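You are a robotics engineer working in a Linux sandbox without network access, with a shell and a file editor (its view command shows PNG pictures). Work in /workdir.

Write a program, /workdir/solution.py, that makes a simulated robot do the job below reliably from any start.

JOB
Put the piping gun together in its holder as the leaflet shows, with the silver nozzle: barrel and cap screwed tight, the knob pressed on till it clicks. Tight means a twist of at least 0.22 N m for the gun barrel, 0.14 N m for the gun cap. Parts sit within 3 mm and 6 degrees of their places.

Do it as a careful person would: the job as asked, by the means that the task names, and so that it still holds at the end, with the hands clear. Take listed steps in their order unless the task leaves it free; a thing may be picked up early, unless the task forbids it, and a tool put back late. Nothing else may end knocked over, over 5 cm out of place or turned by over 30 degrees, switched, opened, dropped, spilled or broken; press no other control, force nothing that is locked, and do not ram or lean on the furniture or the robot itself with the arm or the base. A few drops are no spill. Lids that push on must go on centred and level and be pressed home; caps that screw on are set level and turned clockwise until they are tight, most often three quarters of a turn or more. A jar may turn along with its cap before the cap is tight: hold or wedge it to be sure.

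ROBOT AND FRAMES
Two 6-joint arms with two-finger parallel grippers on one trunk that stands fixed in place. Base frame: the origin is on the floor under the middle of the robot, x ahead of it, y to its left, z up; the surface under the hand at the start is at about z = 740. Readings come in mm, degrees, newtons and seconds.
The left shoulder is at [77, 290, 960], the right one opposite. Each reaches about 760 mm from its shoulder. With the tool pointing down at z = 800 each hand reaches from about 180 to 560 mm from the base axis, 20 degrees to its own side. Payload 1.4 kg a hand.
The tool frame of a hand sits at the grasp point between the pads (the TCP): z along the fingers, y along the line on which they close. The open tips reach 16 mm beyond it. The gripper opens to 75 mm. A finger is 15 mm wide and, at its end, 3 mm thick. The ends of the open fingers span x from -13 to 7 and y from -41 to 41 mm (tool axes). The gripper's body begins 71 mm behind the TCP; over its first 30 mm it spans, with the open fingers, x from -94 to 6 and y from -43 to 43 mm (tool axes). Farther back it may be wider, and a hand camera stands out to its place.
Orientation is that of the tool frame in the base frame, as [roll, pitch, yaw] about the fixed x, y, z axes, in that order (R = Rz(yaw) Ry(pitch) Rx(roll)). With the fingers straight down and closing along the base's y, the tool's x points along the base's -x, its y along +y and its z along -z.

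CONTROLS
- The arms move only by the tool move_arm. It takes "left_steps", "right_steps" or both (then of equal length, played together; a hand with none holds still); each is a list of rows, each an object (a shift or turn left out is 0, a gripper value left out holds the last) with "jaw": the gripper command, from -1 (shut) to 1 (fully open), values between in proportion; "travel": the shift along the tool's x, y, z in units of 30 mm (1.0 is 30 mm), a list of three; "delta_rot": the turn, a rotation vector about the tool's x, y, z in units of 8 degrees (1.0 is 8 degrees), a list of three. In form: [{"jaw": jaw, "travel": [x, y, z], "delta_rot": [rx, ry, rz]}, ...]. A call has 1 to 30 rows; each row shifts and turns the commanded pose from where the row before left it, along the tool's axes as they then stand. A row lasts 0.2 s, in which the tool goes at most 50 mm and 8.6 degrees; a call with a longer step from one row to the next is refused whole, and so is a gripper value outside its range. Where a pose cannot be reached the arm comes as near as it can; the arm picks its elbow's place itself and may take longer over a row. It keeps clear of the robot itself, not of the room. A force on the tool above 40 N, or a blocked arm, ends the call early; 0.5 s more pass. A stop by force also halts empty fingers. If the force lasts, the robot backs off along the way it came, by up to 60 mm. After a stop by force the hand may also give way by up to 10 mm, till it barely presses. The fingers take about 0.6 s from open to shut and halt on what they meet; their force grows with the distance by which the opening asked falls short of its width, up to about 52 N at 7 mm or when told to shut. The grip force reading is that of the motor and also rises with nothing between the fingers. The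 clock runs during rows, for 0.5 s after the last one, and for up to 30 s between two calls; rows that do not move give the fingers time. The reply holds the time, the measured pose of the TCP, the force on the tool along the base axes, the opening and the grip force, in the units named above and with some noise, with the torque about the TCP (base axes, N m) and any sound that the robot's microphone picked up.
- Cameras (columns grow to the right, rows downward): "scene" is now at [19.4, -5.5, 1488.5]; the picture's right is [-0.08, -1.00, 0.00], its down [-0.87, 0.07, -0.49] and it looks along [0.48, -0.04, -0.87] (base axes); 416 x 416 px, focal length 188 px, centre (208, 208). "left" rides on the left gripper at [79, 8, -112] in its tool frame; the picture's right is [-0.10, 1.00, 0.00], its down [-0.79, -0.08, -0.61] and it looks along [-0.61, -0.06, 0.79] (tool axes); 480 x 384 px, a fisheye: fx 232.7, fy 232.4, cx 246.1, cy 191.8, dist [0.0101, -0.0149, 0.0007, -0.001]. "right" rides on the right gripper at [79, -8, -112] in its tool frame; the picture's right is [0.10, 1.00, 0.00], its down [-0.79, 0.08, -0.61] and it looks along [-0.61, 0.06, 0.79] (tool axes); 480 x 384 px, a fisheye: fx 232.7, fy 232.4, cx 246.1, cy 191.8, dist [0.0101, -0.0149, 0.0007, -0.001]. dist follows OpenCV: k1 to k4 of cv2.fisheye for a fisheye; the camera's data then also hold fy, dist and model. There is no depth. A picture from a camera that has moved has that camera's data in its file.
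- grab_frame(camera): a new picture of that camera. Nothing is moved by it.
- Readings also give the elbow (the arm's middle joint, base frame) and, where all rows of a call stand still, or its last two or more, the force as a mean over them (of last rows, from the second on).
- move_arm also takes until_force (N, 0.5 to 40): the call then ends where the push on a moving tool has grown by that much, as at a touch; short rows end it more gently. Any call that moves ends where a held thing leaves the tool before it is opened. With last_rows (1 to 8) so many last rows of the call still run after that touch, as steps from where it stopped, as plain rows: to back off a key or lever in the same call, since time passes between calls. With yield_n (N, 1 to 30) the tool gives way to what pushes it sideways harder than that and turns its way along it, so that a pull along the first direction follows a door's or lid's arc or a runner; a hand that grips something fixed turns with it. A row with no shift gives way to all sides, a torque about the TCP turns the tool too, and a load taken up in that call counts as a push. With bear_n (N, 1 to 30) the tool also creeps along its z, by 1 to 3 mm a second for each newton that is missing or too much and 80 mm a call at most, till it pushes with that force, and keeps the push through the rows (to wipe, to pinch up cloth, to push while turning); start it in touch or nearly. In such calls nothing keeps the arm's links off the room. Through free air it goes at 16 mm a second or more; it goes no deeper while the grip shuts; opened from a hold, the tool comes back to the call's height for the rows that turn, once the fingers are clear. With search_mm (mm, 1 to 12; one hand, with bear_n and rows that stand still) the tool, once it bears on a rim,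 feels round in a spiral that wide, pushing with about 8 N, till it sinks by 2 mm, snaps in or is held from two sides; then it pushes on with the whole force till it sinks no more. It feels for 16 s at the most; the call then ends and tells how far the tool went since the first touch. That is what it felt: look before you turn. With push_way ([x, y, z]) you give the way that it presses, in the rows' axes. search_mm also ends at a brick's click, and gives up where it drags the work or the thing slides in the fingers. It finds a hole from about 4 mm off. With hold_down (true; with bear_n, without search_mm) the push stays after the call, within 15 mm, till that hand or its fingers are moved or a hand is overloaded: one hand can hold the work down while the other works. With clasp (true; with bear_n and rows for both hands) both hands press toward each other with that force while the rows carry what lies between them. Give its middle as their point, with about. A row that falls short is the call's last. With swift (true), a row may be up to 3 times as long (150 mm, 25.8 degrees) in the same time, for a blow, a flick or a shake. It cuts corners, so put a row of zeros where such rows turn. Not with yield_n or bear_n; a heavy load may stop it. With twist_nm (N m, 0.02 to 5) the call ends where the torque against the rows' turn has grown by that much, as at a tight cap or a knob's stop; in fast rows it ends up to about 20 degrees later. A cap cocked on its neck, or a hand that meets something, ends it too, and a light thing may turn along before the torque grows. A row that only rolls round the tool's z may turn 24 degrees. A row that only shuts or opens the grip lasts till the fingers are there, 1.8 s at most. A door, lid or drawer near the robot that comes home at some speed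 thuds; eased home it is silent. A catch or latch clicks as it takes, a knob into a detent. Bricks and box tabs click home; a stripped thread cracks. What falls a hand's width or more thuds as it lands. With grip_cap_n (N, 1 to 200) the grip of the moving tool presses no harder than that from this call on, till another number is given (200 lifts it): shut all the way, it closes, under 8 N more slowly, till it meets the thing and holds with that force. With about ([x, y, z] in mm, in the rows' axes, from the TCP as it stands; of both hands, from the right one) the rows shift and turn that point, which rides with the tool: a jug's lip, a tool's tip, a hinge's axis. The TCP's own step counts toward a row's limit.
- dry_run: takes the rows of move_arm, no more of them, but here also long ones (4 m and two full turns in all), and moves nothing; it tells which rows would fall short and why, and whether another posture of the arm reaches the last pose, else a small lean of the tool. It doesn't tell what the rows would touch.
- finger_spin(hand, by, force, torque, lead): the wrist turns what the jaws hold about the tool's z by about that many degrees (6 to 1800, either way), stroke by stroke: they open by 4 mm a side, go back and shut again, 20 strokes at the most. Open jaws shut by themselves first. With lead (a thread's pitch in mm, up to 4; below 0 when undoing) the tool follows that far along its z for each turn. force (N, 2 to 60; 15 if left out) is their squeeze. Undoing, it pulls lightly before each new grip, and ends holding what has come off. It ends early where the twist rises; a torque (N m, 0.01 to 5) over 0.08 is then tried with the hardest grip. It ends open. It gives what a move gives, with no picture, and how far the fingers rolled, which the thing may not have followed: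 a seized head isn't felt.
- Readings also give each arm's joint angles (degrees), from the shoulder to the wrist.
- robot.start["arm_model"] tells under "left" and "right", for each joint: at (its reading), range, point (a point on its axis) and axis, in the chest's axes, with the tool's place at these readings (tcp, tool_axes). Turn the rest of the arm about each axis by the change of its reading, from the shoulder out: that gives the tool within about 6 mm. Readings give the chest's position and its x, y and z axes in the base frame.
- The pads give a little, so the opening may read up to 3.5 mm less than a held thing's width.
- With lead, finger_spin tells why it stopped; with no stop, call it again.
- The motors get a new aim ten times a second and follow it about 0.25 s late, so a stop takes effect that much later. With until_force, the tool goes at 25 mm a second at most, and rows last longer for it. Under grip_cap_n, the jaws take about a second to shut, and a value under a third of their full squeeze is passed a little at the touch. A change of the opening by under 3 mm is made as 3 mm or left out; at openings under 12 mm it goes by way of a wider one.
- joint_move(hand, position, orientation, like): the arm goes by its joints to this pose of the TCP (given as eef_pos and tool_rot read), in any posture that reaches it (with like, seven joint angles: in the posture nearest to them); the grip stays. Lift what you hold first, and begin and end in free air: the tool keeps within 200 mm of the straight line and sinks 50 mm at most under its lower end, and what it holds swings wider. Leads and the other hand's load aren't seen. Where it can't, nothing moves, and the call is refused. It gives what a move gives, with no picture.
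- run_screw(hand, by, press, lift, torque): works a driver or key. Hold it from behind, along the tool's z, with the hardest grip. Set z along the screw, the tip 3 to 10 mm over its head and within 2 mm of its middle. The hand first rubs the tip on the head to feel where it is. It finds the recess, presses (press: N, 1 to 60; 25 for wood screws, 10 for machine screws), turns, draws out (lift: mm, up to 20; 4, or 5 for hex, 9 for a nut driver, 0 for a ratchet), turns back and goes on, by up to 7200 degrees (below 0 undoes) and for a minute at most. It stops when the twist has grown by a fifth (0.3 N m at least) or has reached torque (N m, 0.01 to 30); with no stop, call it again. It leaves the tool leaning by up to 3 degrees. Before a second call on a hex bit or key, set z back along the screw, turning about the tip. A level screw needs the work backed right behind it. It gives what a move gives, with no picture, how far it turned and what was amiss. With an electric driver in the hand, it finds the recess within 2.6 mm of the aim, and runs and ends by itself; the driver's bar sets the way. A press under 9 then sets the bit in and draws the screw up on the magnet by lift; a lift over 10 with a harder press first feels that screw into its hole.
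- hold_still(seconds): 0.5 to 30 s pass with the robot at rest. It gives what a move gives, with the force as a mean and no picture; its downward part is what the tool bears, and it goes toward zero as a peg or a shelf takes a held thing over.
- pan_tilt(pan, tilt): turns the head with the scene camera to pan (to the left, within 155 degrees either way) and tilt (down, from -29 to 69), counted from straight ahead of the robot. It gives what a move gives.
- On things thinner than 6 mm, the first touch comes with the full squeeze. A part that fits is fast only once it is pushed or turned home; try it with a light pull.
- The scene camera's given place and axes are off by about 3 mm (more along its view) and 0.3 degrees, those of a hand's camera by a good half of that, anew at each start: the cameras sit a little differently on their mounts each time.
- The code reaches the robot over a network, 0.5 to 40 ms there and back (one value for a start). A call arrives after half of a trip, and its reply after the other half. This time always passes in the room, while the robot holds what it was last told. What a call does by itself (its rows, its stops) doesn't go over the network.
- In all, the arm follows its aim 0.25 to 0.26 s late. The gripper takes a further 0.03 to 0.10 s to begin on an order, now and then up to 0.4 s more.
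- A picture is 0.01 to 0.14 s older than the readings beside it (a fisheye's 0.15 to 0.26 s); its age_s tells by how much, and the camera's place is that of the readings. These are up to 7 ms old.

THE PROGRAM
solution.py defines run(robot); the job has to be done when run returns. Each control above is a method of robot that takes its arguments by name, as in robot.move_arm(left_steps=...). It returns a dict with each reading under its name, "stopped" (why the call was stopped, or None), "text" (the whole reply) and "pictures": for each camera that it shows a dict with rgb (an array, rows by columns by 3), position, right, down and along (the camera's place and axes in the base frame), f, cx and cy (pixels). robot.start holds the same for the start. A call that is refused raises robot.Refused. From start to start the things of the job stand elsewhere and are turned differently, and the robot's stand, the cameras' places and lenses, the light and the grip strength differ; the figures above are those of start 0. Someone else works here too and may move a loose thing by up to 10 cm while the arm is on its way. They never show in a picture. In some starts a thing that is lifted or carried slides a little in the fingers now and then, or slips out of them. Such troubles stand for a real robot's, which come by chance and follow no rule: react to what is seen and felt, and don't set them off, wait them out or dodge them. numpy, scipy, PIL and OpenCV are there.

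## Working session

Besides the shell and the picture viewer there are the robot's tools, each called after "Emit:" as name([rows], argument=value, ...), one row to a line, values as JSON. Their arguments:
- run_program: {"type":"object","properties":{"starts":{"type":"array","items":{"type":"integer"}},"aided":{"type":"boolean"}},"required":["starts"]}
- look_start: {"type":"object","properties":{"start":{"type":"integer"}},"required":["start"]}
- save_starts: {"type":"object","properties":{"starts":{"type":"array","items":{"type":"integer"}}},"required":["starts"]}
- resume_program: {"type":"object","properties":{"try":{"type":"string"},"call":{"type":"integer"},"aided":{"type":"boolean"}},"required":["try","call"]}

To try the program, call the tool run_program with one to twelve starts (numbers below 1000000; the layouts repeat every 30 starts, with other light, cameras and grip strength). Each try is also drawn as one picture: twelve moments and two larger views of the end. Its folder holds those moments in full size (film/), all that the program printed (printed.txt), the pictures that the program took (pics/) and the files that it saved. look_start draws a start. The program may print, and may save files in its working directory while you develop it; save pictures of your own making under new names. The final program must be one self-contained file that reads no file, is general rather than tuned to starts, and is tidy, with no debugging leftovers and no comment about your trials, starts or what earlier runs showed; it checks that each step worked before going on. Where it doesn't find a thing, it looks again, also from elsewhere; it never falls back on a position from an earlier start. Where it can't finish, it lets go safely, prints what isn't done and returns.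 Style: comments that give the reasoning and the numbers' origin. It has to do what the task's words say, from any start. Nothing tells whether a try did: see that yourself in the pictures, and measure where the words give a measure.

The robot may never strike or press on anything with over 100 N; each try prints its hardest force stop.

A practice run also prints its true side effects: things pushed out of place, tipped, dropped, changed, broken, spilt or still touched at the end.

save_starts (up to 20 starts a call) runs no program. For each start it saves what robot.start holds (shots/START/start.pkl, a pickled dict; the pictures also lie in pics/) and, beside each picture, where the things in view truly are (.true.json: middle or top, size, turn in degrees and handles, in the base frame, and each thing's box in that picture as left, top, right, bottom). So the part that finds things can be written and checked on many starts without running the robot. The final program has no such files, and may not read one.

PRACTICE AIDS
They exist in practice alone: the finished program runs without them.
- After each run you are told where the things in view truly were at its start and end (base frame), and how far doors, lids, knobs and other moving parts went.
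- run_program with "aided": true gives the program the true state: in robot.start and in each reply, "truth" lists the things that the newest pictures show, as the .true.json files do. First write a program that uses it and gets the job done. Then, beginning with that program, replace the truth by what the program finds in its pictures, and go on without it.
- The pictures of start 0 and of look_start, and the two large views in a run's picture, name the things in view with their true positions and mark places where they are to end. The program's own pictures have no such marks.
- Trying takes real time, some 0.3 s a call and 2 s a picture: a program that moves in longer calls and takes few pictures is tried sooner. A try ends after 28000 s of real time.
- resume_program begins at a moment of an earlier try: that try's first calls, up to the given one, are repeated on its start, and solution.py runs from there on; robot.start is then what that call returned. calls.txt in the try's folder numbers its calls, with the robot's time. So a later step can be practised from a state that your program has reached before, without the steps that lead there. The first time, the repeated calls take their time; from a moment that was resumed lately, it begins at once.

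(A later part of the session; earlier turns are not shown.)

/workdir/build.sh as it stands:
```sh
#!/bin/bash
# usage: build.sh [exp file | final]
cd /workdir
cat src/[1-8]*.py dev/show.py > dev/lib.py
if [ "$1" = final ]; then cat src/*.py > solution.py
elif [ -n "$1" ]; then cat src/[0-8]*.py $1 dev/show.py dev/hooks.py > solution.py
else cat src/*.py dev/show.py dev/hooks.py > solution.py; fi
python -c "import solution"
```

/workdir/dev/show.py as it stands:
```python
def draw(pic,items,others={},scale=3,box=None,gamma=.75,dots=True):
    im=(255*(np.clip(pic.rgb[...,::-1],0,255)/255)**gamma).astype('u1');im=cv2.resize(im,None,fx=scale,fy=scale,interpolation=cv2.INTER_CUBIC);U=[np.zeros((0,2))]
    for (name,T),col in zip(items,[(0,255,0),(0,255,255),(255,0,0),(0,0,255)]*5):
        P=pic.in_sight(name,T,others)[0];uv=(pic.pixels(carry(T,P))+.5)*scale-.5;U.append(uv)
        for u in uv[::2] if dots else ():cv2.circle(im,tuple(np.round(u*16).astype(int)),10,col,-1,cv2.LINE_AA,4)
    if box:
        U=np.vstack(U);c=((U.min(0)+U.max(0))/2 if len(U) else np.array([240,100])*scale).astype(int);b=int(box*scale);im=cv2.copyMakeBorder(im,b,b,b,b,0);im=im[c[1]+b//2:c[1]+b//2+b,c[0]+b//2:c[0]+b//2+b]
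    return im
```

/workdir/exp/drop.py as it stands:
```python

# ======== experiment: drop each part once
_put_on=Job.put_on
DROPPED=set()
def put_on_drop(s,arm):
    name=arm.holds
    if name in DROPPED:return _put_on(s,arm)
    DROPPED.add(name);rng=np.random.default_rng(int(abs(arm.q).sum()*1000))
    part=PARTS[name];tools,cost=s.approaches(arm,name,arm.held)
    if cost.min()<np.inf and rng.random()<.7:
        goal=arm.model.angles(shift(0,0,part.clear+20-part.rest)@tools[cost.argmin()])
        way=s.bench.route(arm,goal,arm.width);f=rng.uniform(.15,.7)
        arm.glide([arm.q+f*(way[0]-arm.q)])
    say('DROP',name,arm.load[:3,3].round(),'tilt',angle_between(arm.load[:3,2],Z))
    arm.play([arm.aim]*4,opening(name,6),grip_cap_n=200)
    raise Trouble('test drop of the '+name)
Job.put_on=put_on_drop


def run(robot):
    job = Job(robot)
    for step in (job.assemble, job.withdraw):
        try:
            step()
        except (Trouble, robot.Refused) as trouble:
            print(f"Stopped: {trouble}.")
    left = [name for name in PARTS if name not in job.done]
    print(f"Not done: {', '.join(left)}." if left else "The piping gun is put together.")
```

```bash
cd /workdir && for k in 317 322; do grep "fit sleeve" runs/047_start$k/dbg.txt | tail -1 | cut -c1-170; done; cat src/0[1-9]*.py src/10_geometry.py src/20_kinematics.py 2>/dev/null; sed -n 84,230p src/60_survey.py
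```

```text
[631 870]   fit sleeve 0.53 d [ 0.52  0.01  0.    0.78 -0.26  0.  ] mid [494.5 -55.  901. ] tilt 0.8 [485.0, -50.0, 902.0] yaw -72.0 tilt 0
[583 754]   fit sleeve 0.72 d [ 0.07  0.22 -0.64  0.14 -0.83  0.  ] mid [383.    9.  902.4] tilt 0.8 [385.0, 1.0, 902.0] yaw 10.0 tilt 0
from contextlib import suppress
from dataclasses import dataclass
from functools import cache, cached_property
from itertools import product

import cv2
import numpy as np
from scipy import ndimage
from scipy.sparse import csgraph
from scipy.spatial.transform import Rotation

X, Y, Z = np.eye(3)


# ---------------------------------------------------------------- rigid motions

def norm(v):
    return np.linalg.norm(v, axis=-1)


def unit(v):
    v = np.asarray(v, float)
    return v / (norm(v)[..., None] + 1e-12)


def wrap(angle, period=360):
    return (angle + period / 2) % period - period / 2


def ramp(value, low, high):
    return np.clip((value - low) / (high - low), 0, 1)


def shift(*p):
    """Pure translation(s), given as a vector or as x, y, z."""
    p = np.asarray(p[0] if len(p) == 1 else p, float)
    T = np.tile(np.eye(4), p.shape[:-1] + (1, 1))
    T[..., :3, 3] = p
    return T


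def turn(axis, angle):
    """Rotation(s) about the coordinate axis 0, 1 or 2."""
    a = np.radians(angle)
    T = np.tile(np.eye(4), np.shape(a) + (1, 1))
    i, j = (axis + 1) % 3, (axis + 2) % 3
    T[..., i, i] = T[..., j, j] = np.cos(a)
    T[..., j, i], T[..., i, j] = np.sin(a), -np.sin(a)
    return T


def frame(R, p=(0, 0, 0)):
    T = np.eye(4)
    T[:3, :3], T[:3, 3] = R, p
    return T


def inverse(T):
    out = np.array(T)
    out[..., :3, :3] = np.swapaxes(T[..., :3, :3], -1, -2)
    out[..., :3, 3] = -(T[..., :3, :3] * T[..., :3, 3:]).sum(-2)
    return out


def carry(T, points):
    """Points, given in the frame(s) T, in the outer frame."""
    points = np.asarray(points, float)
    if T.ndim > 2 and points.ndim > 1:
        return points @ np.swapaxes(T[..., :3, :3], -1, -2) + T[..., None, :3, 3]
    return (points @ T[:3, :3].T if T.ndim == 2 else T[..., :3, :3] @ points) + T[..., :3, 3]


def motion(x):
    """The motion with the shift x[:3] and the rotation vector x[3:]."""
    return frame(cv2.Rodrigues(np.radians(np.asarray(x[3:], float)))[0], x[:3])


def amounts(T):
    """The inverse of motion()."""
    return np.r_[T[:3, 3], Rotation.from_matrix(T[:3, :3]).as_rotvec(degrees=True)]


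def adjoint(T):
    """Takes a small motion from the frame T into the outer frame."""
    A = np.zeros((6, 6))
    A[:3, :3] = A[3:, 3:] = T[:3, :3]
    A[:3, 3:] = np.radians(np.cross(T[:3, 3], T[:3, :3].T).T)
    return A


def swing(a, b):
    """The least rotation that takes the direction a to the direction b."""
    c = np.cross(a, b)
    return motion(np.r_[0, 0, 0, unit(c) * np.degrees(np.arctan2(norm(c), np.dot(a, b)))])


def angle_between(a, b):
    return np.degrees(np.arccos(np.clip((unit(a) * unit(b)).sum(-1), -1, 1)))


def heading(v):
    return np.degrees(np.arctan2(v[..., 1], v[..., 0]))


def spread(*deviations):
    return np.diag(np.square(np.array(deviations, float)))


def ranked(options):
    """Options (merit, ...), the best first."""
    return sorted(options, key=lambda option: -option[0])


def best(options):
    return ranked(options)[0]


# ---------------------------------------------------------------- kinematics
# Lengths and ranges are those of robot.start["arm_model"]; its third joint is locked and left out.

SIDE = {"left": 1, "right": -1}
SHOULDER = np.array([60., 300., 960.])
OUTSET, UPPER_ARM, FOREARM, WRIST, HAND = 20, 264, (245, 0, 60), 74, (-44, 0, -166.3)
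LOWEST = np.array([-148, -88, 30, -88, 2, -118.])    # elbow: 30, short of the stretched arm at 14
HIGHEST = np.array([173, 118, 175, 88, 178, 118.])
DOWN = turn(1, 180)                                  # tool with its fingers down, closing along y


def links(side, q):
    """The frames behind the six joints, and the tool's frame."""
    q = np.moveaxis(np.asarray(q, float), -1, 0)
    steps = (shift(SHOULDER * [1, side, 1]) @ turn(2, -side * q[0]),
             shift(OUTSET, 0, 0) @ turn(1, q[1]),
             shift(0, 0, UPPER_ARM) @ turn(1, q[2] - 90),
             shift(FOREARM) @ turn(1, q[3] - 90),
             shift(0, 0, -WRIST) @ turn(0, side * (q[4] - 90)),
             turn(2, side * q[5]),
             shift(HAND) @ DOWN)
    frames = [steps[0]]
    for step in steps[1:]:
        frames.append(frames[-1] @ step)
    return frames


def forward(side, q):
    return links(side, q)[-1]


def jacobian(side, q, point):
    """Shift of the point (mm) and turn of the tool (degrees) for one degree of each joint."""
    frames = links(side, q)[:6]
    axes = np.stack([F[..., :3, k] * s for F, k, s in
                     zip(frames, (2, 1, 1, 1, 0, 2), (-side, 1, 1, 1, side, side))], -1)
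    levers = np.stack([point - F[..., :3, 3] for F in frames], -1)
    return np.concatenate([np.radians(np.cross(axes, levers, axis=-2)), axes], -2)


def joint_angles(side, T):
    """Joint angles for the tool pose(s) T, elbow up; NaN where the arm is too short."""
    T = T @ DOWN @ shift(-np.array(HAND))
    w = T[..., :3, 3] - SHOULDER * [1, side, 1]
    azimuth = heading(w)
    R = turn(2, -azimuth) @ T
    pitch = np.arctan2(R[..., 0, 2], R[..., 2, 2])
    x = np.hypot(w[..., 0], w[..., 1]) + WRIST * np.sin(pitch) - OUTSET
    z = w[..., 2] + WRIST * np.cos(pitch)
    a, b, c = UPPER_ARM, norm(FOREARM), np.hypot(x, z)
    with np.errstate(invalid="ignore"):
        lean = 90 - np.degrees(np.arctan2(z, x) + np.arccos((a * a + c * c - b * b) / (2 * a * c)))
        elbow = 180 - np.degrees(np.arccos((a * a + b * b - c * c) / (2 * a * b))
                                 - np.arctan2(FOREARM[2], FOREARM[0]))
    return np.stack([-side * azimuth, lean, elbow, wrap(np.degrees(pitch) + 180 - lean - elbow),
                     90 - side * np.degrees(np.arcsin(np.clip(R[..., 1, 2], -1, 1))),
                     side * np.degrees(np.arctan2(R[..., 1, 0], R[..., 1, 1]))], -1)


def joint_room(q):
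    """Degrees left to the nearest joint limit."""
    return np.nan_to_num(np.minimum(q - LOWEST, HIGHEST - q).min(-1), nan=-99)

@cache
def skin(name):
    """Points all over a thing's surface; the nozzle's cone is left out, for it mirrors the table."""
    grid = np.moveaxis(np.mgrid[-42:43:1.5, -69:70:1.5, -.8:137:1.5], 0, -1)
    solid = SHAPES[name].inside(grid)
    points = grid[solid & ~ndimage.binary_erosion(solid)]
    return points[points[:, 2] > 24] if name == "nozzle" else points


class Colours:
    """A picture's colours as ratios to the table's, which takes out the light's and the lens's cast."""

    def __init__(self, picture, ground):
        """ground: cells of the map that are bare table for the most part."""
        self.picture = picture
        self.zoom = 2 if picture.dist is None else .35           # makes a pixel about 2 mm
        self.cell_pixels = self.pixels(np.dstack([map_cells(), np.full(MAP_SIZE, TABLE)]))
        usable, rgb = (cv2.resize(image, None, fx=self.zoom, fy=self.zoom,
                                  interpolation=cv2.INTER_LINEAR if self.zoom > 1 else cv2.INTER_AREA)
                       for image in (picture.usable, picture.rgb))
        self.seen = usable > 0
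        sample = self.cell_pixels[ground & Picture.lookup(self.seen, self.cell_pixels)]
        if not len(sample):
            raise Trouble("the table is not in sight")
        rgb = (rgb + 4) / np.median(Picture.lookup(rgb + 4, sample), 0)
        logs, wide = np.log(rgb), np.log(cv2.GaussianBlur(rgb, (0, 0), 3))
        light, red, blue = logs.mean(-1), logs[..., 0] - logs[..., 1], logs[..., 2] - logs[..., 1]
        # Against the blue-grey table, whose own ratios scatter by 0.02 and stay the same in shadow,
        # pink has red 0.5 and blue 0.1, green red -0.4, wood and gold blue -0.4 or less, and white,
        # steel and the holder red - blue 0.1 to 0.15. A black hole takes the hue of its rim.
        plain = ramp(red, .25, .15) * ramp(red, -.12, -.02) * ramp(blue, -.25, -.15)
        plain_rim = ramp(norm(wide - wide.mean(-1, keepdims=True)), .25, .15)
        grey = plain * ramp(red - blue, .03, .11)
        self.maps = {
            "table": ramp(np.hypot(red, blue), .085, .04) * ramp(light, -.7, -.45) * ramp(light, .35, .2),
            "pink": ramp(red, .12, .36) * ramp(blue, -.06, .02),
            "green": ramp(red, -.05, -.22),
            "white": grey * ramp(light, -.55, -.25),
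            "dark": np.maximum(plain * ramp(light, -.3, -.5), plain_rim * ramp(light, -1, -1.2)),
            "grey": plain_rim * np.maximum(grey, ramp(light, -.5, -.8))}

    def pixels(self, points):
        return (self.picture.pixels(points) + .5) * self.zoom - .5

    def on_level(self, uv, z):
        return self.picture.on_level((uv + .5) / self.zoom - .5, z)

    def outline(self, name, pose, margin):
        mask = np.zeros(self.seen.shape, np.uint8)
        for centre, half, is_round in SHAPES[name].blocks:
            uv = self.pixels(carry(pose, hull_points((centre, np.add(half, margin), is_round))))
            cv2.fillConvexPoly(mask, cv2.convexHull(np.round(uv).astype(np.int32)), 1)
        return mask > 0

    def table_top(self):
        """Of the map's cells: those within the table's edges, and those of them that are covered."""
        bare = (Picture.lookup(self.maps["table"], self.cell_pixels) > .5).astype(np.uint8)
        bare = cv2.morphologyEx(bare, cv2.MORPH_OPEN, np.ones((3, 3), np.uint8))
        _, labels, stats, _ = cv2.connectedComponentsWithStats(bare)
        if len(stats) < 2:
            raise Trouble("the table is not in sight")
        cells = cv2.findNonZero((labels == 1 + stats[1:, cv2.CC_STAT_AREA].argmax()).astype(np.uint8))
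        # What hides a corner of the table lies outside the hull, but within the rectangle.
        shapes = cv2.convexHull(cells), np.int32(cv2.boxPoints(cv2.minAreaRect(cells)))
        hull, box = (ndimage.binary_erosion(cv2.fillConvexPoly(0 * bare, corners, 1), iterations=2)
                     for corners in shapes)
        return hull, box & (bare == 0)

    def keep_to(self, cells):
        """Leaves out all that lies off these cells of the map."""
        v, u = np.indices(self.seen.shape)
        self.seen &= on_map(cells, self.on_level(np.dstack([u, v]), TABLE))

    def table_around(self, name, pose):
        """The share of bare table in a band round a thing's outline."""
        band = self.outline(name, pose, 16) & ~self.outline(name, pose, 6) & self.seen
        return self.maps["table"][band].sum() / (band.sum() + 1)

    def tint(self, name):
        return (self.maps[TINT[name]] * self.seen).astype(np.float32)

    def match(self, name, pose, tint, reach=12):
        """Slides a thing's outline over its colour: the best overlap (Dice's, 0 to 1) and its pose."""
        uv = self.pixels(carry(pose, skin(name)))
        corner = np.floor(uv.min(0)).astype(int) - 5
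        size = np.ceil(uv.max(0)).astype(int) + 6 - corner
        if size.max() > 250:
            return 0., pose
        shape = np.zeros(size[::-1], np.float32)
        shape[tuple(np.round(uv - corner).astype(int).T[::-1])] = 1
        shape = cv2.morphologyEx(shape, cv2.MORPH_CLOSE, np.ones((2, 2)))
        around = cv2.dilate(shape, np.ones((9, 9)))
        shape = cv2.GaussianBlur(shape, (0, 0), 1)
        colour, seen = (cv2.warpAffine(image, np.c_[np.eye(2), reach - corner], tuple(size + 2 * reach))
                        for image in (tint, self.seen.astype(np.float32)))
        # What is out of sight counts as half a miss.
        both, theirs, ours = (cv2.matchTemplate(a, b, cv2.TM_CCORR) for a, b in (
            (colour, shape), (colour * colour, around), (.5 + .5 * seen, shape * shape)))
        overlap = 2 * both / (theirs + ours)
        moved = np.array(np.unravel_index(overlap.argmax(), overlap.shape))[::-1] - reach
        middle = carry(pose, skin(name).mean(0))
        return float(overlap.max()), shift(
            self.on_level(self.pixels(middle) + moved, middle[2]) - middle) @ pose

    def patches(self, name, step):
        """For each patch of a thing's colour: (overlap, pose) of each way in which it might rest there."""
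        tint = self.tint(name)
        centre, (radius, _, _), _ = max(SHAPES[name].blocks, key=lambda block: block[1][0])
        glow = cv2.GaussianBlur(tint, (0, 0), radius / 3)
        v, u = np.nonzero((glow == cv2.dilate(glow, np.ones((15, 15)))) & (glow > .07))
        ways = [(way, carry(way, centre)) for way in resting_poses(name, step)]
        for k in np.argsort(-glow[v, u])[:14]:
            pixel = np.array([u[k], v[k]])
            yield [self.match(name, shift(self.on_level(pixel, bulk[2]) - bulk) @ way, tint)
                   for way, bulk in ways]

    def likeness(self, name, overlap, pose):
        """From above the collar and the nozzle are dark inside, and the cap, as pink and wide, is not."""
        if not as_laid_out(name, pose):
            return .7 * overlap
        if name == "cap":
            return overlap * (1 - .5 * self.picture.hollow(pose, 12, 21, 17))
        mouth = {"collar": (9, 23, 22), "nozzle": (3, 16, 33)}.get(name)
        return overlap * (.5 + .5 * self.picture.hollow(pose, *mouth)) if mouth else overlap

    def candidates(self, name):
        """(Likeness, pose) of a thing at each patch of its colour, the best first."""
        found = [best((self.likeness(name, *way), way[1]) for way in ways)
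                 for ways in self.patches(name, 15 if name in ("holder", "barrel", "plunger") else 45)]
        return ranked(item for item in found if item[0] > .3)

    def assign(self, names, holder):
        """name: its candidates, less those that another thing explains better."""
        def nearness(pose):          # the gun's parts lie round the holder; the mill's begin 490 from it
            return np.interp(norm((pose - holder)[:2, 3]), (350, 480, 500), (1, .75, 0))

        left = {name: ranked((score * nearness(pose), pose) for score, pose in self.candidates(name)
                             if nearness(pose)) for name in names}
        done = {}
        while any(left.values()):
            name = max(left, key=lambda n: left[n][0][0] if left[n] else 0)
            done[name] = left.pop(name)
            taken = self.outline(name, done[name][0][1], 2)
            left = {n: [c for c in found if Picture.lookup(
                taken, self.pixels(carry(c[1], skin(n)))).mean() < .5] for n, found in left.items()}
        return done
```

View /workdir/runs/047_start317/film.png

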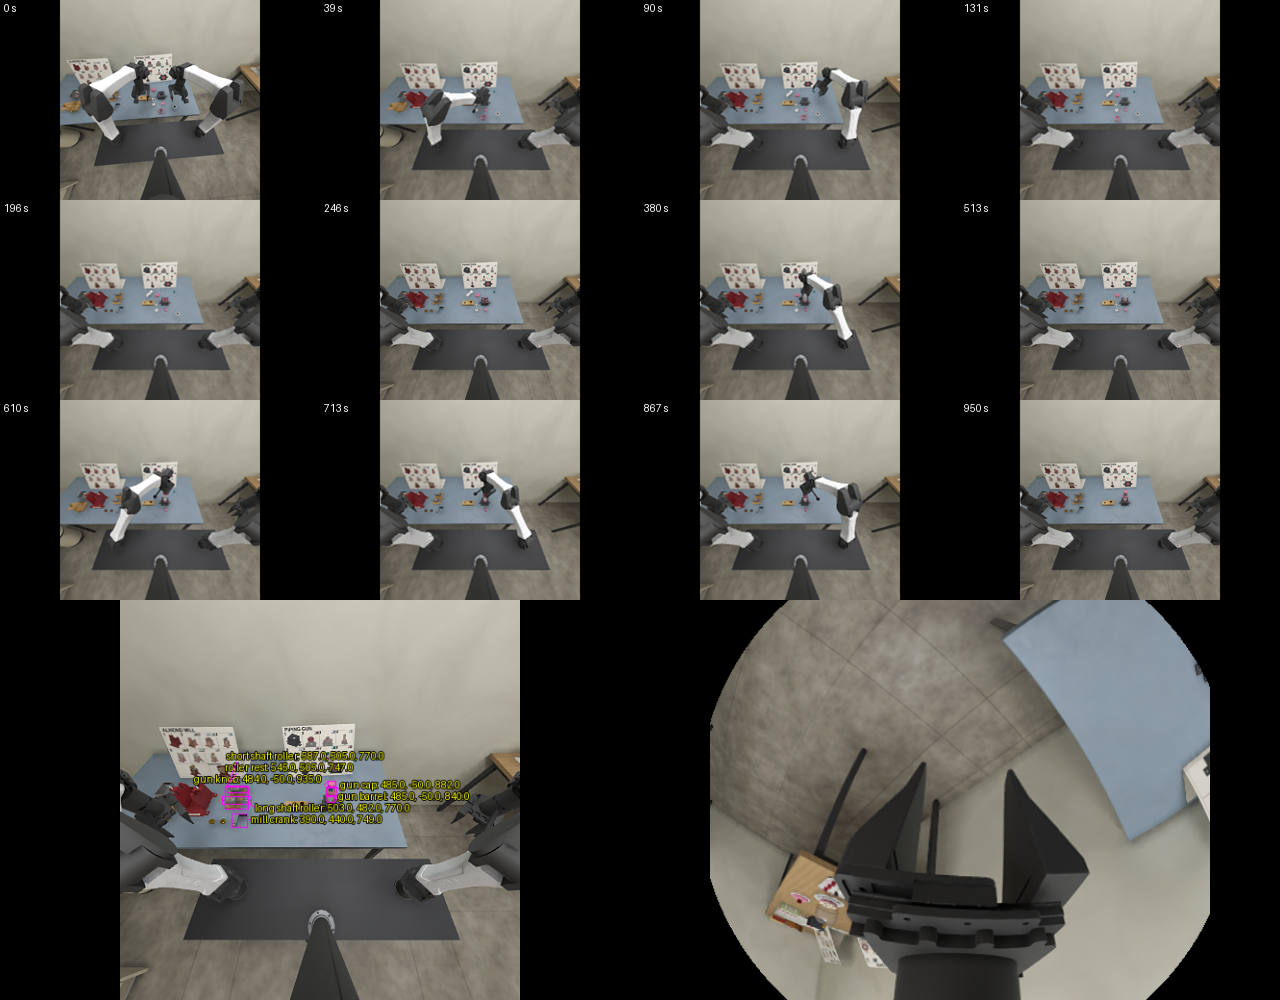

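```bash
cd /workdir && ./build.sh final && cp solution.py /tmp/final_v1.py && rm -rf /tmp/src_v1 && cp -r src /tmp/src_v1 && wc solution.py && grep -n "open(\|pickle\|truth\|say(" solution.py | grep -v "arm.open\|def open"
```

```text
  2059  13029 102075 solution.py
```

Emit:
run_program(starts=[324,325,326,327,328,329,330,331,332,333,334,335])

```text
start 324: the program ran to its end; ended at 874 s after 648 calls; force stops 0; side effects: none; picture: runs/048_start324/film.png
truly, at the start (base frame, mm): gun collar middle [350.0, 237.0, 752.0], turned -153.0 degrees; round nozzle middle [583.0, 286.0, 757.0], turned 93.0 degrees; gun plunger middle [362.0, -112.0, 807.0], turned 99.0 degrees; dose sleeve middle [487.0, -20.0, 751.0], turned 136.0 degrees; gun barrel middle [372.0, 5.0, 760.0], turned 131.0 degrees; gun cap middle [582.0, 134.0, 749.0], turned -127.0 degrees; gun knob middle [572.0, -76.0, 752.0], turned -161.0 degrees; mill crank middle [390.0, 590.0, 749.0], turned 0.0 degrees; thumb nut middle [380.0, 675.0, 748.0], turned -90.0 degrees; thumb nut middle [380.0, 735.0, 748.0], turned -90.0 degrees; long shaft roller middle [503.0, 632.0, 770.0], turned 16.0 degrees; nozzle block middle [475.0, 290.0, 750.0], turned -90.0 degrees; star nozzle middle [475.0, 254.0, 762.0], turned -90.0 degrees; roller rest middle [545.0, 655.0, 747.0], turned -90.0 degrees
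truly, at the end (base frame, mm): gun collar middle [485.0, 100.0, 802.0], turned -152.0 degrees; gun plunger middle [486.0, 100.0, 865.0], turned 139.0 degrees; dose sleeve middle [486.0, 101.0, 902.0], turned 148.0 degrees; gun barrel middle [485.0, 100.0, 840.0], turned -136.0 degrees; gun cap middle [485.0, 100.0, 882.0], turned -128.0 degrees; gun knob middle [486.0, 100.0, 935.0], turned -130.0 degrees; mill crank middle [390.0, 590.0, 749.0], turned 0.0 degrees; thumb nut middle [380.0, 675.0, 748.0], turned -90.0 degrees; thumb nut middle [380.0, 735.0, 748.0], turned -90.0 degrees; long shaft roller middle [503.0, 632.0, 770.0], turned 16.0 degrees; nozzle block middle [475.0, 290.0, 750.0], turned -90.0 degrees; star nozzle middle [475.0, 254.0, 762.0], turned -90.0 degrees; roller rest middle [545.0, 655.0, 747.0], turned -90.0 degrees; short shaft roller middle [587.0, 655.0, 770.0], turned 1.0 degrees
The collar is in place.
The nozzle is in place.
The barrel is in place.
The plunger is in place.
The cap is in place.
The sleeve is in place.
The knob is in place.
The piping gun is put together.

start 325: the program ran to its end; ended at 858 s after 654 calls; force stops 0; side effects: none; picture: runs/048_start325/film.png
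truly, at the start (base frame, mm): gun collar middle [492.0, -56.0, 752.0], turned -140.0 degrees; round nozzle middle [474.0, 21.0, 757.0], turned -180.0 degrees; gun plunger middle [274.0, -47.0, 807.0], turned -46.0 degrees; dose sleeve middle [347.0, -83.0, 751.0], turned 46.0 degrees; gun barrel middle [494.0, 290.0, 760.0], turned 154.0 degrees; gun cap middle [475.0, -253.0, 749.0], turned 12.0 degrees; gun knob middle [203.0, -34.0, 752.0], turned -46.0 degrees; star nozzle middle [375.0, 154.0, 762.0], turned -90.0 degrees; nozzle block middle [375.0, 190.0, 750.0], turned -90.0 degrees; mill crank middle [290.0, 490.0, 749.0], turned 0.0 degrees; leaflet middle [686.0, -128.0, 873.0], turned -87.0 degrees; long shaft roller middle [403.0, 532.0, 770.0], turned 16.0 degrees; short shaft roller middle [487.0, 555.0, 770.0], turned 1.0 degrees; roller rest middle [445.0, 555.0, 747.0], turned -90.0 degrees; thumb nut middle [280.0, 575.0, 748.0], turned -90.0 degrees
truly, at the end (base frame, mm): gun collar middle [385.0, 0.0, 802.0], turned -92.0 degrees; dose sleeve middle [385.0, 0.0, 902.0], turned 44.0 degrees; gun barrel middle [385.0, 0.0, 840.0], turned 58.0 degrees; gun cap middle [385.0, 0.0, 882.0], turned 50.0 degrees; gun knob middle [385.0, 0.0, 935.0], turned 53.0 degrees; mill crank middle [290.0, 490.0, 749.0], turned 0.0 degrees; thumb nut middle [280.0, 575.0, 748.0], turned -90.0 degrees; thumb nut middle [280.0, 635.0, 748.0], turned -90.0 degrees; long shaft roller middle [403.0, 532.0, 770.0], turned 16.0 degrees; roller rest middle [445.0, 555.0, 747.0], turned -90.0 degrees; short shaft roller middle [487.0, 555.0, 770.0], turned 1.0 degrees; nozzle block middle [375.0, 190.0, 750.0], turned -90.0 degrees; star nozzle middle [375.0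, 154.0, 762.0], turned -90.0 degrees
The collar is in place.
The nozzle is in place.
The barrel is in place.
The plunger is in place.
The cap is in place.
The sleeve is in place.
The knob is in place.
The piping gun is put together.

start 326: the program ran to its end; ended at 921 s after 701 calls; force stops 0; side effects: none; picture: runs/048_start326/film.png
truly, at the start (base frame, mm): gun collar middle [643.0, 148.0, 752.0], turned -5.0 degrees; round nozzle middle [280.0, 181.0, 757.0], turned 162.0 degrees; gun plunger middle [529.0, -128.0, 807.0], turned 102.0 degrees; dose sleeve middle [361.0, -155.0, 751.0], turned -57.0 degrees; gun barrel middle [576.0, 50.0, 760.0], turned -85.0 degrees; gun cap middle [267.0, -258.0, 749.0], turned 107.0 degrees; gun knob middle [271.0, -9.0, 752.0], turned 20.0 degrees; star nozzle middle [425.0, 104.0, 762.0], turned -90.0 degrees; nozzle block middle [425.0, 140.0, 750.0], turned -90.0 degrees; mill crank middle [340.0, 440.0, 749.0], turned 0.0 degrees; long shaft roller middle [453.0, 482.0, 770.0], turned 16.0 degrees; thumb nut middle [330.0, 525.0, 748.0], turned -90.0 degrees
truly, at the end (base frame, mm): gun collar middle [435.0, -50.0, 802.0], turned -32.0 degrees; round nozzle middle [435.0, -51.0, 778.0], turned -172.0 degrees; gun plunger middle [435.0, -49.0, 865.0], turned 122.0 degrees; dose sleeve middle [435.0, -50.0, 902.0], turned -45.0 degrees; gun barrel middle [435.0, -50.0, 840.0], turned -175.0 degrees; gun cap middle [435.0, -50.0, 882.0], turned 67.0 degrees; gun knob middle [435.0, -49.0, 935.0], turned -21.0 degrees; thumb nut middle [330.0, 525.0, 748.0], turned -90.0 degrees; thumb nut middle [330.0, 585.0, 748.0], turned -90.0 degrees; mill crank middle [340.0,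 440.0, 749.0], turned 0.0 degrees; long shaft roller middle [453.0, 482.0, 770.0], turned 16.0 degrees; roller rest middle [495.0, 505.0, 747.0], turned -90.0 degrees; short shaft roller middle [537.0, 505.0, 770.0], turned 1.0 degrees
The collar is in place.
The nozzle is in place.
The barrel is in place.
The plunger is in place.
The cap is in place.
The sleeve is in place.
The knob is in place.
The piping gun is put together.

start 327: the program ran to its end; ended at 895 s after 707 calls; force stops 0; side effects: none; picture: runs/048_start327/film.png
truly, at the start (base frame, mm): gun collar middle [556.0, 63.0, 752.0], turned -143.0 degrees; round nozzle middle [292.0, -37.0, 757.0], turned -178.0 degrees; gun plunger middle [270.0, -141.0, 807.0], turned 73.0 degrees; dose sleeve middle [615.0, -295.0, 751.0], turned -176.0 degrees; gun barrel middle [568.0, -57.0, 760.0], turned -83.0 degrees; gun cap middle [513.0, -153.0, 749.0], turned 21.0 degrees; gun knob middle [374.0, -229.0, 752.0], turned 141.0 degrees; star nozzle middle [425.0, 104.0, 762.0], turned -90.0 degrees; nozzle block middle [425.0, 140.0, 750.0], turned -90.0 degrees; mill crank middle [340.0, 440.0, 749.0], turned 0.0 degrees
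truly, at the end (base frame, mm): gun collar middle [435.0, -50.0, 802.0], turned 148.0 degrees; round nozzle middle [435.0, -50.0, 778.0], turned 163.0 degrees; gun plunger middle [434.0, -50.0, 865.0], turned 69.0 degrees; dose sleeve middle [434.0, -51.0, 902.0], turned -131.0 degrees; gun barrel middle [435.0, -50.0, 840.0], turned -177.0 degrees; gun cap middle [435.0, -50.0, 882.0], turned 28.0 degrees; gun knob middle [434.0, -50.0, 935.0], turned 166.0 degrees; thumb nut middle [330.0, 525.0, 748.0], turned -90.0 degrees; mill crank middle [340.0, 440.0, 749.0], turned 0.0 degrees; thumb nut middle [330.0, 585.0, 748.0], turned -90.0 degrees; long shaft roller middle [453.0, 482.0, 770.0], turned 16.0 degrees; roller rest middle [495.0, 505.0, 747.0], turned -90.0 degrees; short shaft roller middle [537.0, 505.0, 770.0], turned 1.0 degrees
The collar is in place.
The nozzle is in place.
The barrel is in place.
The plunger is in place.
The cap is in place.
The sleeve is in place.
The knob is in place.
The piping gun is put together.

start 328: the program ran to its end; ended at 992 s after 755 calls; force stops 0; side effects: none; picture: runs/048_start328/film.png
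truly, at the start (base frame, mm): gun collar middle [269.0, -77.0, 752.0], turned 138.0 degrees; round nozzle middle [345.0, -41.0, 757.0], turned -8.0 degrees; gun plunger middle [396.0, -402.0, 807.0], turned 6.0 degrees; dose sleeve middle [382.0, -334.0, 751.0], turned 83.0 degrees; gun barrel middle [462.0, 23.0, 760.0], turned 84.0 degrees; gun cap middle [433.0, -209.0, 749.0], turned -121.0 degrees; gun knob middle [288.0, -266.0, 752.0], turned 22.0 degrees; star nozzle middle [375.0, 54.0, 762.0], turned -90.0 degrees; nozzle block middle [375.0, 90.0, 750.0], turned -90.0 degrees; leaflet middle [653.0, -105.0, 873.0], turned -97.0 degrees
truly, at the end (base frame, mm): gun collar middle [385.0, -100.0, 802.0], turned 89.0 degrees; gun plunger middle [386.0, -101.0, 865.0], turned 65.0 degrees; dose sleeve middle [385.0, -101.0, 902.0], turned 124.0 degrees; gun barrel middle [385.0, -100.0, 840.0], turned 175.0 degrees; gun cap middle [385.0, -100.0, 882.0], turned -101.0 degrees; gun knob middle [386.0, -101.0, 935.0], turned 3.0 degrees; thumb nut middle [280.0, 535.0, 748.0], turned -90.0 degrees; thumb nut middle [280.0, 475.0, 748.0], turned -90.0 degrees; mill crank middle [290.0, 390.0, 749.0], turned 0.0 degrees; long shaft roller middle [403.0, 432.0, 770.0], turned 16.0 degrees; roller rest middle [445.0, 455.0, 747.0], turned -90.0 degrees; short shaft roller middle [487.0, 455.0, 770.0], turned 1.0 degrees; flour drawer middle [315.0, 820.0, 761.0], turned -90.0 degrees
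The collar is in place.
The nozzle is in place.
Trouble: the barrel is no longer there.
Trouble: the fingers have not got the barrel.
The barrel is in place.
The plunger is in place.
The cap is in place.
The sleeve is in place.
The knob is in place.
The piping gun is put together.

start 329: the program ran to its end; ended at 857 s after 651 calls; force stops 0; side effects: none; picture: runs/048_start329/film.png
truly, at the start (base frame, mm): gun collar middle [227.0, 260.0, 752.0], turned 168.0 degrees; round nozzle middle [269.0, 63.0, 757.0], turned 25.0 degrees; gun plunger middle [260.0, 172.0, 807.0], turned -2.0 degrees; dose sleeve middle [559.0, 140.0, 751.0], turned 56.0 degrees; gun barrel middle [457.0, 24.0, 760.0], turned -99.0 degrees; gun cap middle [448.0, -89.0, 749.0], turned 115.0 degrees; gun knob middle [519.0, -64.0, 752.0], turned -170.0 degrees; star nozzle middle [375.0, 254.0, 762.0], turned -90.0 degrees; nozzle block middle [375.0, 290.0, 750.0], turned -90.0 degrees; mill crank middle [290.0, 590.0, 749.0], turned 0.0 degrees
truly, at the end (base frame, mm): gun collar middle [385.0, 100.0, 802.0], turned 148.0 degrees; dose sleeve middle [385.0, 100.0, 902.0], turned 28.0 degrees; gun barrel middle [385.0, 100.0, 840.0], turned 96.0 degrees; gun cap middle [385.0, 100.0, 882.0], turned 105.0 degrees; gun knob middle [385.0, 100.0, 935.0], turned -179.0 degrees; mill crank middle [290.0, 590.0, 749.0], turned 0.0 degrees; thumb nut middle [280.0, 675.0, 748.0], turned -90.0 degrees; long shaft roller middle [403.0, 632.0, 770.0], turned 16.0 degrees; thumb nut middle [280.0, 735.0, 748.0], turned -90.0 degrees; nozzle block middle [375.0, 290.0, 750.0], turned -90.0 degrees; star nozzle middle [375.0, 254.0, 762.0], turned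 -90.0 degrees; roller rest middle [445.0, 655.0, 747.0], turned -90.0 degrees; short shaft roller middle [487.0, 655.0, 770.0], turned 1.0 degrees
The collar is in place.
The nozzle is in place.
The barrel is in place.
The plunger is in place.
The cap is in place.
The sleeve is in place.
The knob is in place.
The piping gun is put together.

start 330: the program ran to its end; ended at 904 s after 679 calls; force stops 0; side effects: none; picture: runs/048_start330/film.png
truly, at the start (base frame, mm): gun collar middle [531.0, 153.0, 752.0], turned -13.0 degrees; round nozzle middle [599.0, 1.0, 757.0], turned -54.0 degrees; gun plunger middle [312.0, -96.0, 807.0], turned -128.0 degrees; dose sleeve middle [398.0, -134.0, 751.0], turned -141.0 degrees; gun barrel middle [290.0, 85.0, 760.0], turned -85.0 degrees; gun cap middle [374.0, -243.0, 749.0], turned 12.0 degrees; gun knob middle [538.0, -53.0, 752.0], turned -97.0 degrees; star nozzle middle [425.0, 154.0, 762.0], turned -90.0 degrees; nozzle block middle [425.0, 190.0, 750.0], turned -90.0 degrees; mill crank middle [340.0, 490.0, 749.0], turned 0.0 degrees
truly, at the end (base frame, mm): gun collar middle [435.0, 0.0, 802.0], turned -32.0 degrees; gun plunger middle [435.0, 0.0, 865.0], turned -129.0 degrees; dose sleeve middle [435.0, 0.0, 902.0], turned -123.0 degrees; gun barrel middle [435.0, 0.0, 840.0], turned -51.0 degrees; gun cap middle [435.0, 0.0, 882.0], turned 41.0 degrees; gun knob middle [435.0, 0.0, 935.0], turned -87.0 degrees; thumb nut middle [330.0, 575.0, 748.0], turned -90.0 degrees; mill crank middle [340.0, 490.0, 749.0], turned 0.0 degrees; thumb nut middle [330.0, 635.0, 748.0], turned -90.0 degrees; long shaft roller middle [453.0, 532.0, 770.0], turned 16.0 degrees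; roller rest middle [495.0, 555.0, 747.0], turned -90.0 degrees; short shaft roller middle [537.0, 555.0, 770.0], turned 1.0 degrees
The collar is in place.
The nozzle is in place.
Trouble: the barrel is no longer there.
The barrel is in place.
The plunger is in place.
The cap is in place.
The sleeve is in place.
The knob is in place.
The piping gun is put together.

start 331: the program ran to its end; ended at 835 s after 645 calls; force stops 0; side effects: none; picture: runs/048_start331/film.png
truly, at the start (base frame, mm): gun collar middle [217.0, 272.0, 752.0], turned 170.0 degrees; round nozzle middle [509.0, -23.0, 757.0], turned 4.0 degrees; gun plunger middle [281.0, -94.0, 807.0], turned -115.0 degrees; dose sleeve middle [270.0, -40.0, 751.0], turned 147.0 degrees; gun barrel middle [463.0, -159.0, 760.0], turned 36.0 degrees; gun cap middle [344.0, -234.0, 749.0], turned 108.0 degrees; gun knob middle [289.0, 146.0, 752.0], turned -38.0 degrees; star nozzle middle [375.0, 204.0, 762.0], turned -90.0 degrees; nozzle block middle [375.0, 240.0, 750.0], turned -90.0 degrees; mill crank middle [290.0, 540.0, 749.0], turned 0.0 degrees; leaflet middle [697.0, 108.0, 873.0], turned -90.0 degrees; long shaft roller middle [403.0, 582.0, 770.0], turned 16.0 degrees
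truly, at the end (base frame, mm): gun collar middle [385.0, 50.0, 802.0], turned 148.0 degrees; dose sleeve middle [385.0, 50.0, 902.0], turned 127.0 degrees; gun barrel middle [385.0, 50.0, 840.0], turned -76.0 degrees; gun cap middle [385.0, 50.0, 882.0], turned 146.0 degrees; gun knob middle [384.0, 50.0, 935.0], turned -18.0 degrees; mill crank middle [290.0, 540.0, 749.0], turned 0.0 degrees; thumb nut middle [280.0, 625.0, 748.0], turned -90.0 degrees; long shaft roller middle [403.0, 582.0, 770.0], turned 16.0 degrees; thumb nut middle [280.0, 685.0, 748.0], turned -90.0 degrees; roller rest middle [445.0, 605.0, 747.0], turned -90.0 degrees; short shaft roller middle [487.0, 605.0, 770.0], turned 1.0 degrees; nozzle block middle [375.0, 240.0, 750.0], turned -90.0 degrees; star nozzle middle [375.0, 204.0, 762.0], turned -90.0 degrees
The collar is in place.
The nozzle is in place.
The barrel is in place.
The plunger is in place.
The cap is in place.
The sleeve is in place.
The knob is in place.
The piping gun is put together.

start 332: the program ran to its end; ended at 869 s after 658 calls; force stops 0; side effects: none; picture: runs/048_start332/film.png
truly, at the start (base frame, mm): gun collar middle [373.0, -8.0, 752.0], turned 73.0 degrees; round nozzle middle [576.0, 298.0, 757.0], turned -15.0 degrees; gun plunger middle [437.0, -147.0, 807.0], turned 70.0 degrees; dose sleeve middle [283.0, -126.0, 751.0], turned -35.0 degrees; gun barrel middle [360.0, 206.0, 760.0], turned -125.0 degrees; gun cap middle [573.0, 93.0, 749.0], turned -10.0 degrees; gun knob middle [370.0, -184.0, 752.0], turned -70.0 degrees; mill crank middle [390.0, 490.0, 749.0], turned 0.0 degrees; thumb nut middle [380.0, 575.0, 748.0], turned -90.0 degrees; thumb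 nut middle [380.0, 635.0, 748.0], turned -90.0 degrees; long shaft roller middle [503.0, 532.0, 770.0], turned 16.0 degrees; roller rest middle [545.0, 555.0, 747.0], turned -90.0 degrees; nozzle block middle [475.0, 190.0, 750.0], turned -90.0 degrees; star nozzle middle [475.0, 154.0, 762.0], turned -90.0 degrees; short shaft roller middle [587.0, 555.0, 770.0], turned 1.0 degrees
truly, at the end (base frame, mm): gun collar middle [485.0, 0.0, 802.0], turned 28.0 degrees; gun plunger middle [485.0, 1.0, 865.0], turned 89.0 degrees; dose sleeve middle [485.0, 0.0, 902.0], turned -65.0 degrees; gun barrel middle [485.0, 0.0, 840.0], turned 131.0 degrees; gun cap middle [485.0, 0.0, 882.0], turned -51.0 degrees; gun knob middle [485.0, 1.0, 935.0], turned -49.0 degrees; mill crank middle [390.0, 490.0, 749.0], turned 0.0 degrees; thumb nut middle [380.0, 635.0, 748.0], turned -90.0 degrees; long shaft roller middle [503.0, 532.0, 770.0], turned 16.0 degrees; roller rest middle [545.0, 555.0, 747.0], turned -90.0 degrees; short shaft roller middle [587.0, 555.0, 770.0], turned 1.0 degrees
The collar is in place.
The nozzle is in place.
The barrel is in place.
The plunger is in place.
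The cap is in place.
The sleeve is in place.
The knob is in place.
The piping gun is put together.

start 333: the program ran to its end; ended at 878 s after 645 calls; force stops 0; side effects: none; picture: runs/048_start333/film.png
truly, at the start (base frame, mm): gun collar middle [289.0, 327.0, 752.0], turned -89.0 degrees; round nozzle middle [257.0, -18.0, 757.0], turned -74.0 degrees; gun plunger middle [463.0, -245.0, 807.0], turned 172.0 degrees; dose sleeve middle [222.0, -92.0, 751.0], turned 59.0 degrees; gun barrel middle [529.0, 105.0, 760.0], turned 64.0 degrees; gun cap middle [402.0, -128.0, 749.0], turned -121.0 degrees; gun knob middle [280.0, 187.0, 752.0], turned 20.0 degrees; star nozzle middle [375.0, 204.0, 762.0], turned -90.0 degrees; nozzle block middle [375.0, 240.0, 750.0], turned -90.0 degrees; mill crank middle [290.0, 540.0, 749.0], turned 0.0 degrees; long shaft roller middle [403.0, 582.0, 770.0], turned 16.0 degrees
truly, at the end (base frame, mm): gun collar middle [385.0, 50.0, 802.0], turned -92.0 degrees; dose sleeve middle [385.0, 50.0, 902.0], turned 139.0 degrees; gun barrel middle [385.0, 50.0, 840.0], turned 64.0 degrees; gun cap middle [385.0, 50.0, 882.0], turned -94.0 degrees; gun knob middle [385.0, 50.0, 935.0], turned 40.0 degrees; mill crank middle [290.0, 540.0, 749.0], turned 0.0 degrees; thumb nut middle [280.0, 625.0, 748.0], turned -90.0 degrees; long shaft roller middle [403.0, 582.0, 770.0], turned 16.0 degrees; thumb nut middle [280.0, 685.0, 748.0], turned -90.0 degrees; roller rest middle [445.0, 605.0, 747.0], turned -90.0 degrees; short shaft roller middle [487.0, 605.0, 770.0], turned 1.0 degrees; nozzle block middle [375.0, 240.0, 750.0], turned -90.0 degrees; star nozzle middle [375.0, 204.0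, 762.0], turned -90.0 degrees
The collar is in place.
The nozzle is in place.
The barrel is in place.
The plunger is in place.
The cap is in place.
The sleeve is in place.
The knob is in place.
The piping gun is put together.

start 334: the program ran to its end; ended at 877 s after 658 calls; force stops 0; side effects: none; picture: runs/048_start334/film.png
truly, at the start (base frame, mm): gun collar middle [294.0, 84.0, 752.0], turned -58.0 degrees; round nozzle middle [525.0, 167.0, 757.0], turned -180.0 degrees; gun plunger middle [583.0, 41.0, 807.0], turned 57.0 degrees; dose sleeve middle [365.0, 102.0, 751.0], turned -136.0 degrees; gun barrel middle [399.0, -90.0, 760.0], turned -151.0 degrees; gun cap middle [542.0, -197.0, 749.0], turned 71.0 degrees; gun knob middle [311.0, -234.0, 752.0], turned -17.0 degrees; mill crank middle [340.0, 540.0, 749.0], turned 0.0 degrees; thumb nut middle [330.0, 625.0, 748.0], turned -90.0 degrees; long shaft roller middle [453.0, 582.0, 770.0], turned 16.0 degrees; thumb nut middle [330.0, 685.0, 748.0], turned -90.0 degrees; nozzle block middle [425.0, 240.0, 750.0], turned -90.0 degrees; star nozzle middle [425.0, 204.0, 762.0], turned -90.0 degrees; roller rest middle [495.0, 605.0, 747.0], turned -90.0 degrees; short shaft roller middle [537.0, 605.0, 770.0], turned 1.0 degrees
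truly, at the end (base frame, mm): gun collar middle [435.0, 50.0, 802.0], turned -92.0 degrees; dose sleeve middle [435.0, 50.0, 902.0], turned -136.0 degrees; gun barrel middle [435.0, 50.0, 840.0], turned 121.0 degrees; gun cap middle [435.0, 50.0, 882.0], turned 110.0 degrees; gun knob middle [434.0, 50.0, 935.0], turned -7.0 degrees; mill crank middle [340.0, 540.0, 749.0], turned 0.0 degrees; thumb nut middle [330.0, 625.0, 748.0], turned -90.0 degrees; thumb nut middle [330.0, 685.0, 748.0], turned -90.0 degrees; long shaft roller middle [453.0, 582.0, 770.0], turned 16.0 degrees; roller rest middle [495.0, 605.0, 747.0], turned -90.0 degrees; short shaft roller middle [537.0, 605.0, 770.0], turned 1.0 degrees; nozzle block middle [425.0, 240.0, 750.0], turned -90.0 degrees; star nozzle middle [425.0, 204.0, 762.0], turned -90.0 degrees
Trouble: the collar is no longer there.
The collar is in place.
The nozzle is in place.
The barrel is in place.
The plunger is in place.
The cap is in place.
The sleeve is in place.
The knob is in place.
The piping gun is put together.

start 335: the program ran to its end; ended at 889 s after 684 calls; force stops 0; side effects: none; picture: runs/048_start335/film.png
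truly, at the start (base frame, mm): gun collar middle [473.0, 388.0, 752.0], turned 59.0 degrees; round nozzle middle [256.0, 192.0, 757.0], turned -68.0 degrees; gun plunger middle [524.0, 190.0, 807.0], turned -43.0 degrees; dose sleeve middle [507.0, -225.0, 751.0], turned -170.0 degrees; gun barrel middle [418.0, -23.0, 760.0], turned 22.0 degrees; gun cap middle [502.0, -72.0, 749.0], turned -131.0 degrees; gun knob middle [520.0, 109.0, 752.0], turned 130.0 degrees; star nozzle middle [375.0, 204.0, 762.0], turned -90.0 degrees; nozzle block middle [375.0, 240.0, 750.0], turned -90.0 degrees; mill crank middle [290.0, 540.0, 749.0], turned 0.0 degrees
truly, at the end (base frame, mm): gun collar middle [385.0, 50.0, 802.0], turned -32.0 degrees; dose sleeve middle [385.0, 50.0, 902.0], turned -119.0 degrees; gun barrel middle [385.0, 50.0, 840.0], turned -95.0 degrees; gun cap middle [385.0, 50.0, 882.0], turned -112.0 degrees; gun knob middle [385.0, 51.0, 935.0], turned 90.0 degrees; mill crank middle [290.0, 540.0, 749.0], turned 0.0 degrees; thumb nut middle [280.0, 625.0, 748.0], turned -90.0 degrees; long shaft roller middle [403.0, 582.0, 770.0], turned 16.0 degrees; thumb nut middle [280.0, 685.0, 748.0], turned -90.0 degrees; roller rest middle [445.0, 605.0, 747.0], turned -90.0 degrees; short shaft roller middle [487.0, 605.0, 770.0], turned 1.0 degrees; nozzle block middle [375.0, 240.0, 750.0], turned -90.0 degrees; star nozzle middle [375.0, 204.0, 762.0], turned -90.0 degrees
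The collar is in place.
The nozzle is in place.
The barrel is in place.
The plunger is in place.
The cap is in place.
Trouble: the sleeve is no longer there.
The sleeve is in place.
The knob is in place.
The piping gun is put together.
```

```bash
cd /workdir && cp /tmp/final_v1.py final_v1.py.txt && ./build.sh exp/drop.py
```

```text
(no output)
```

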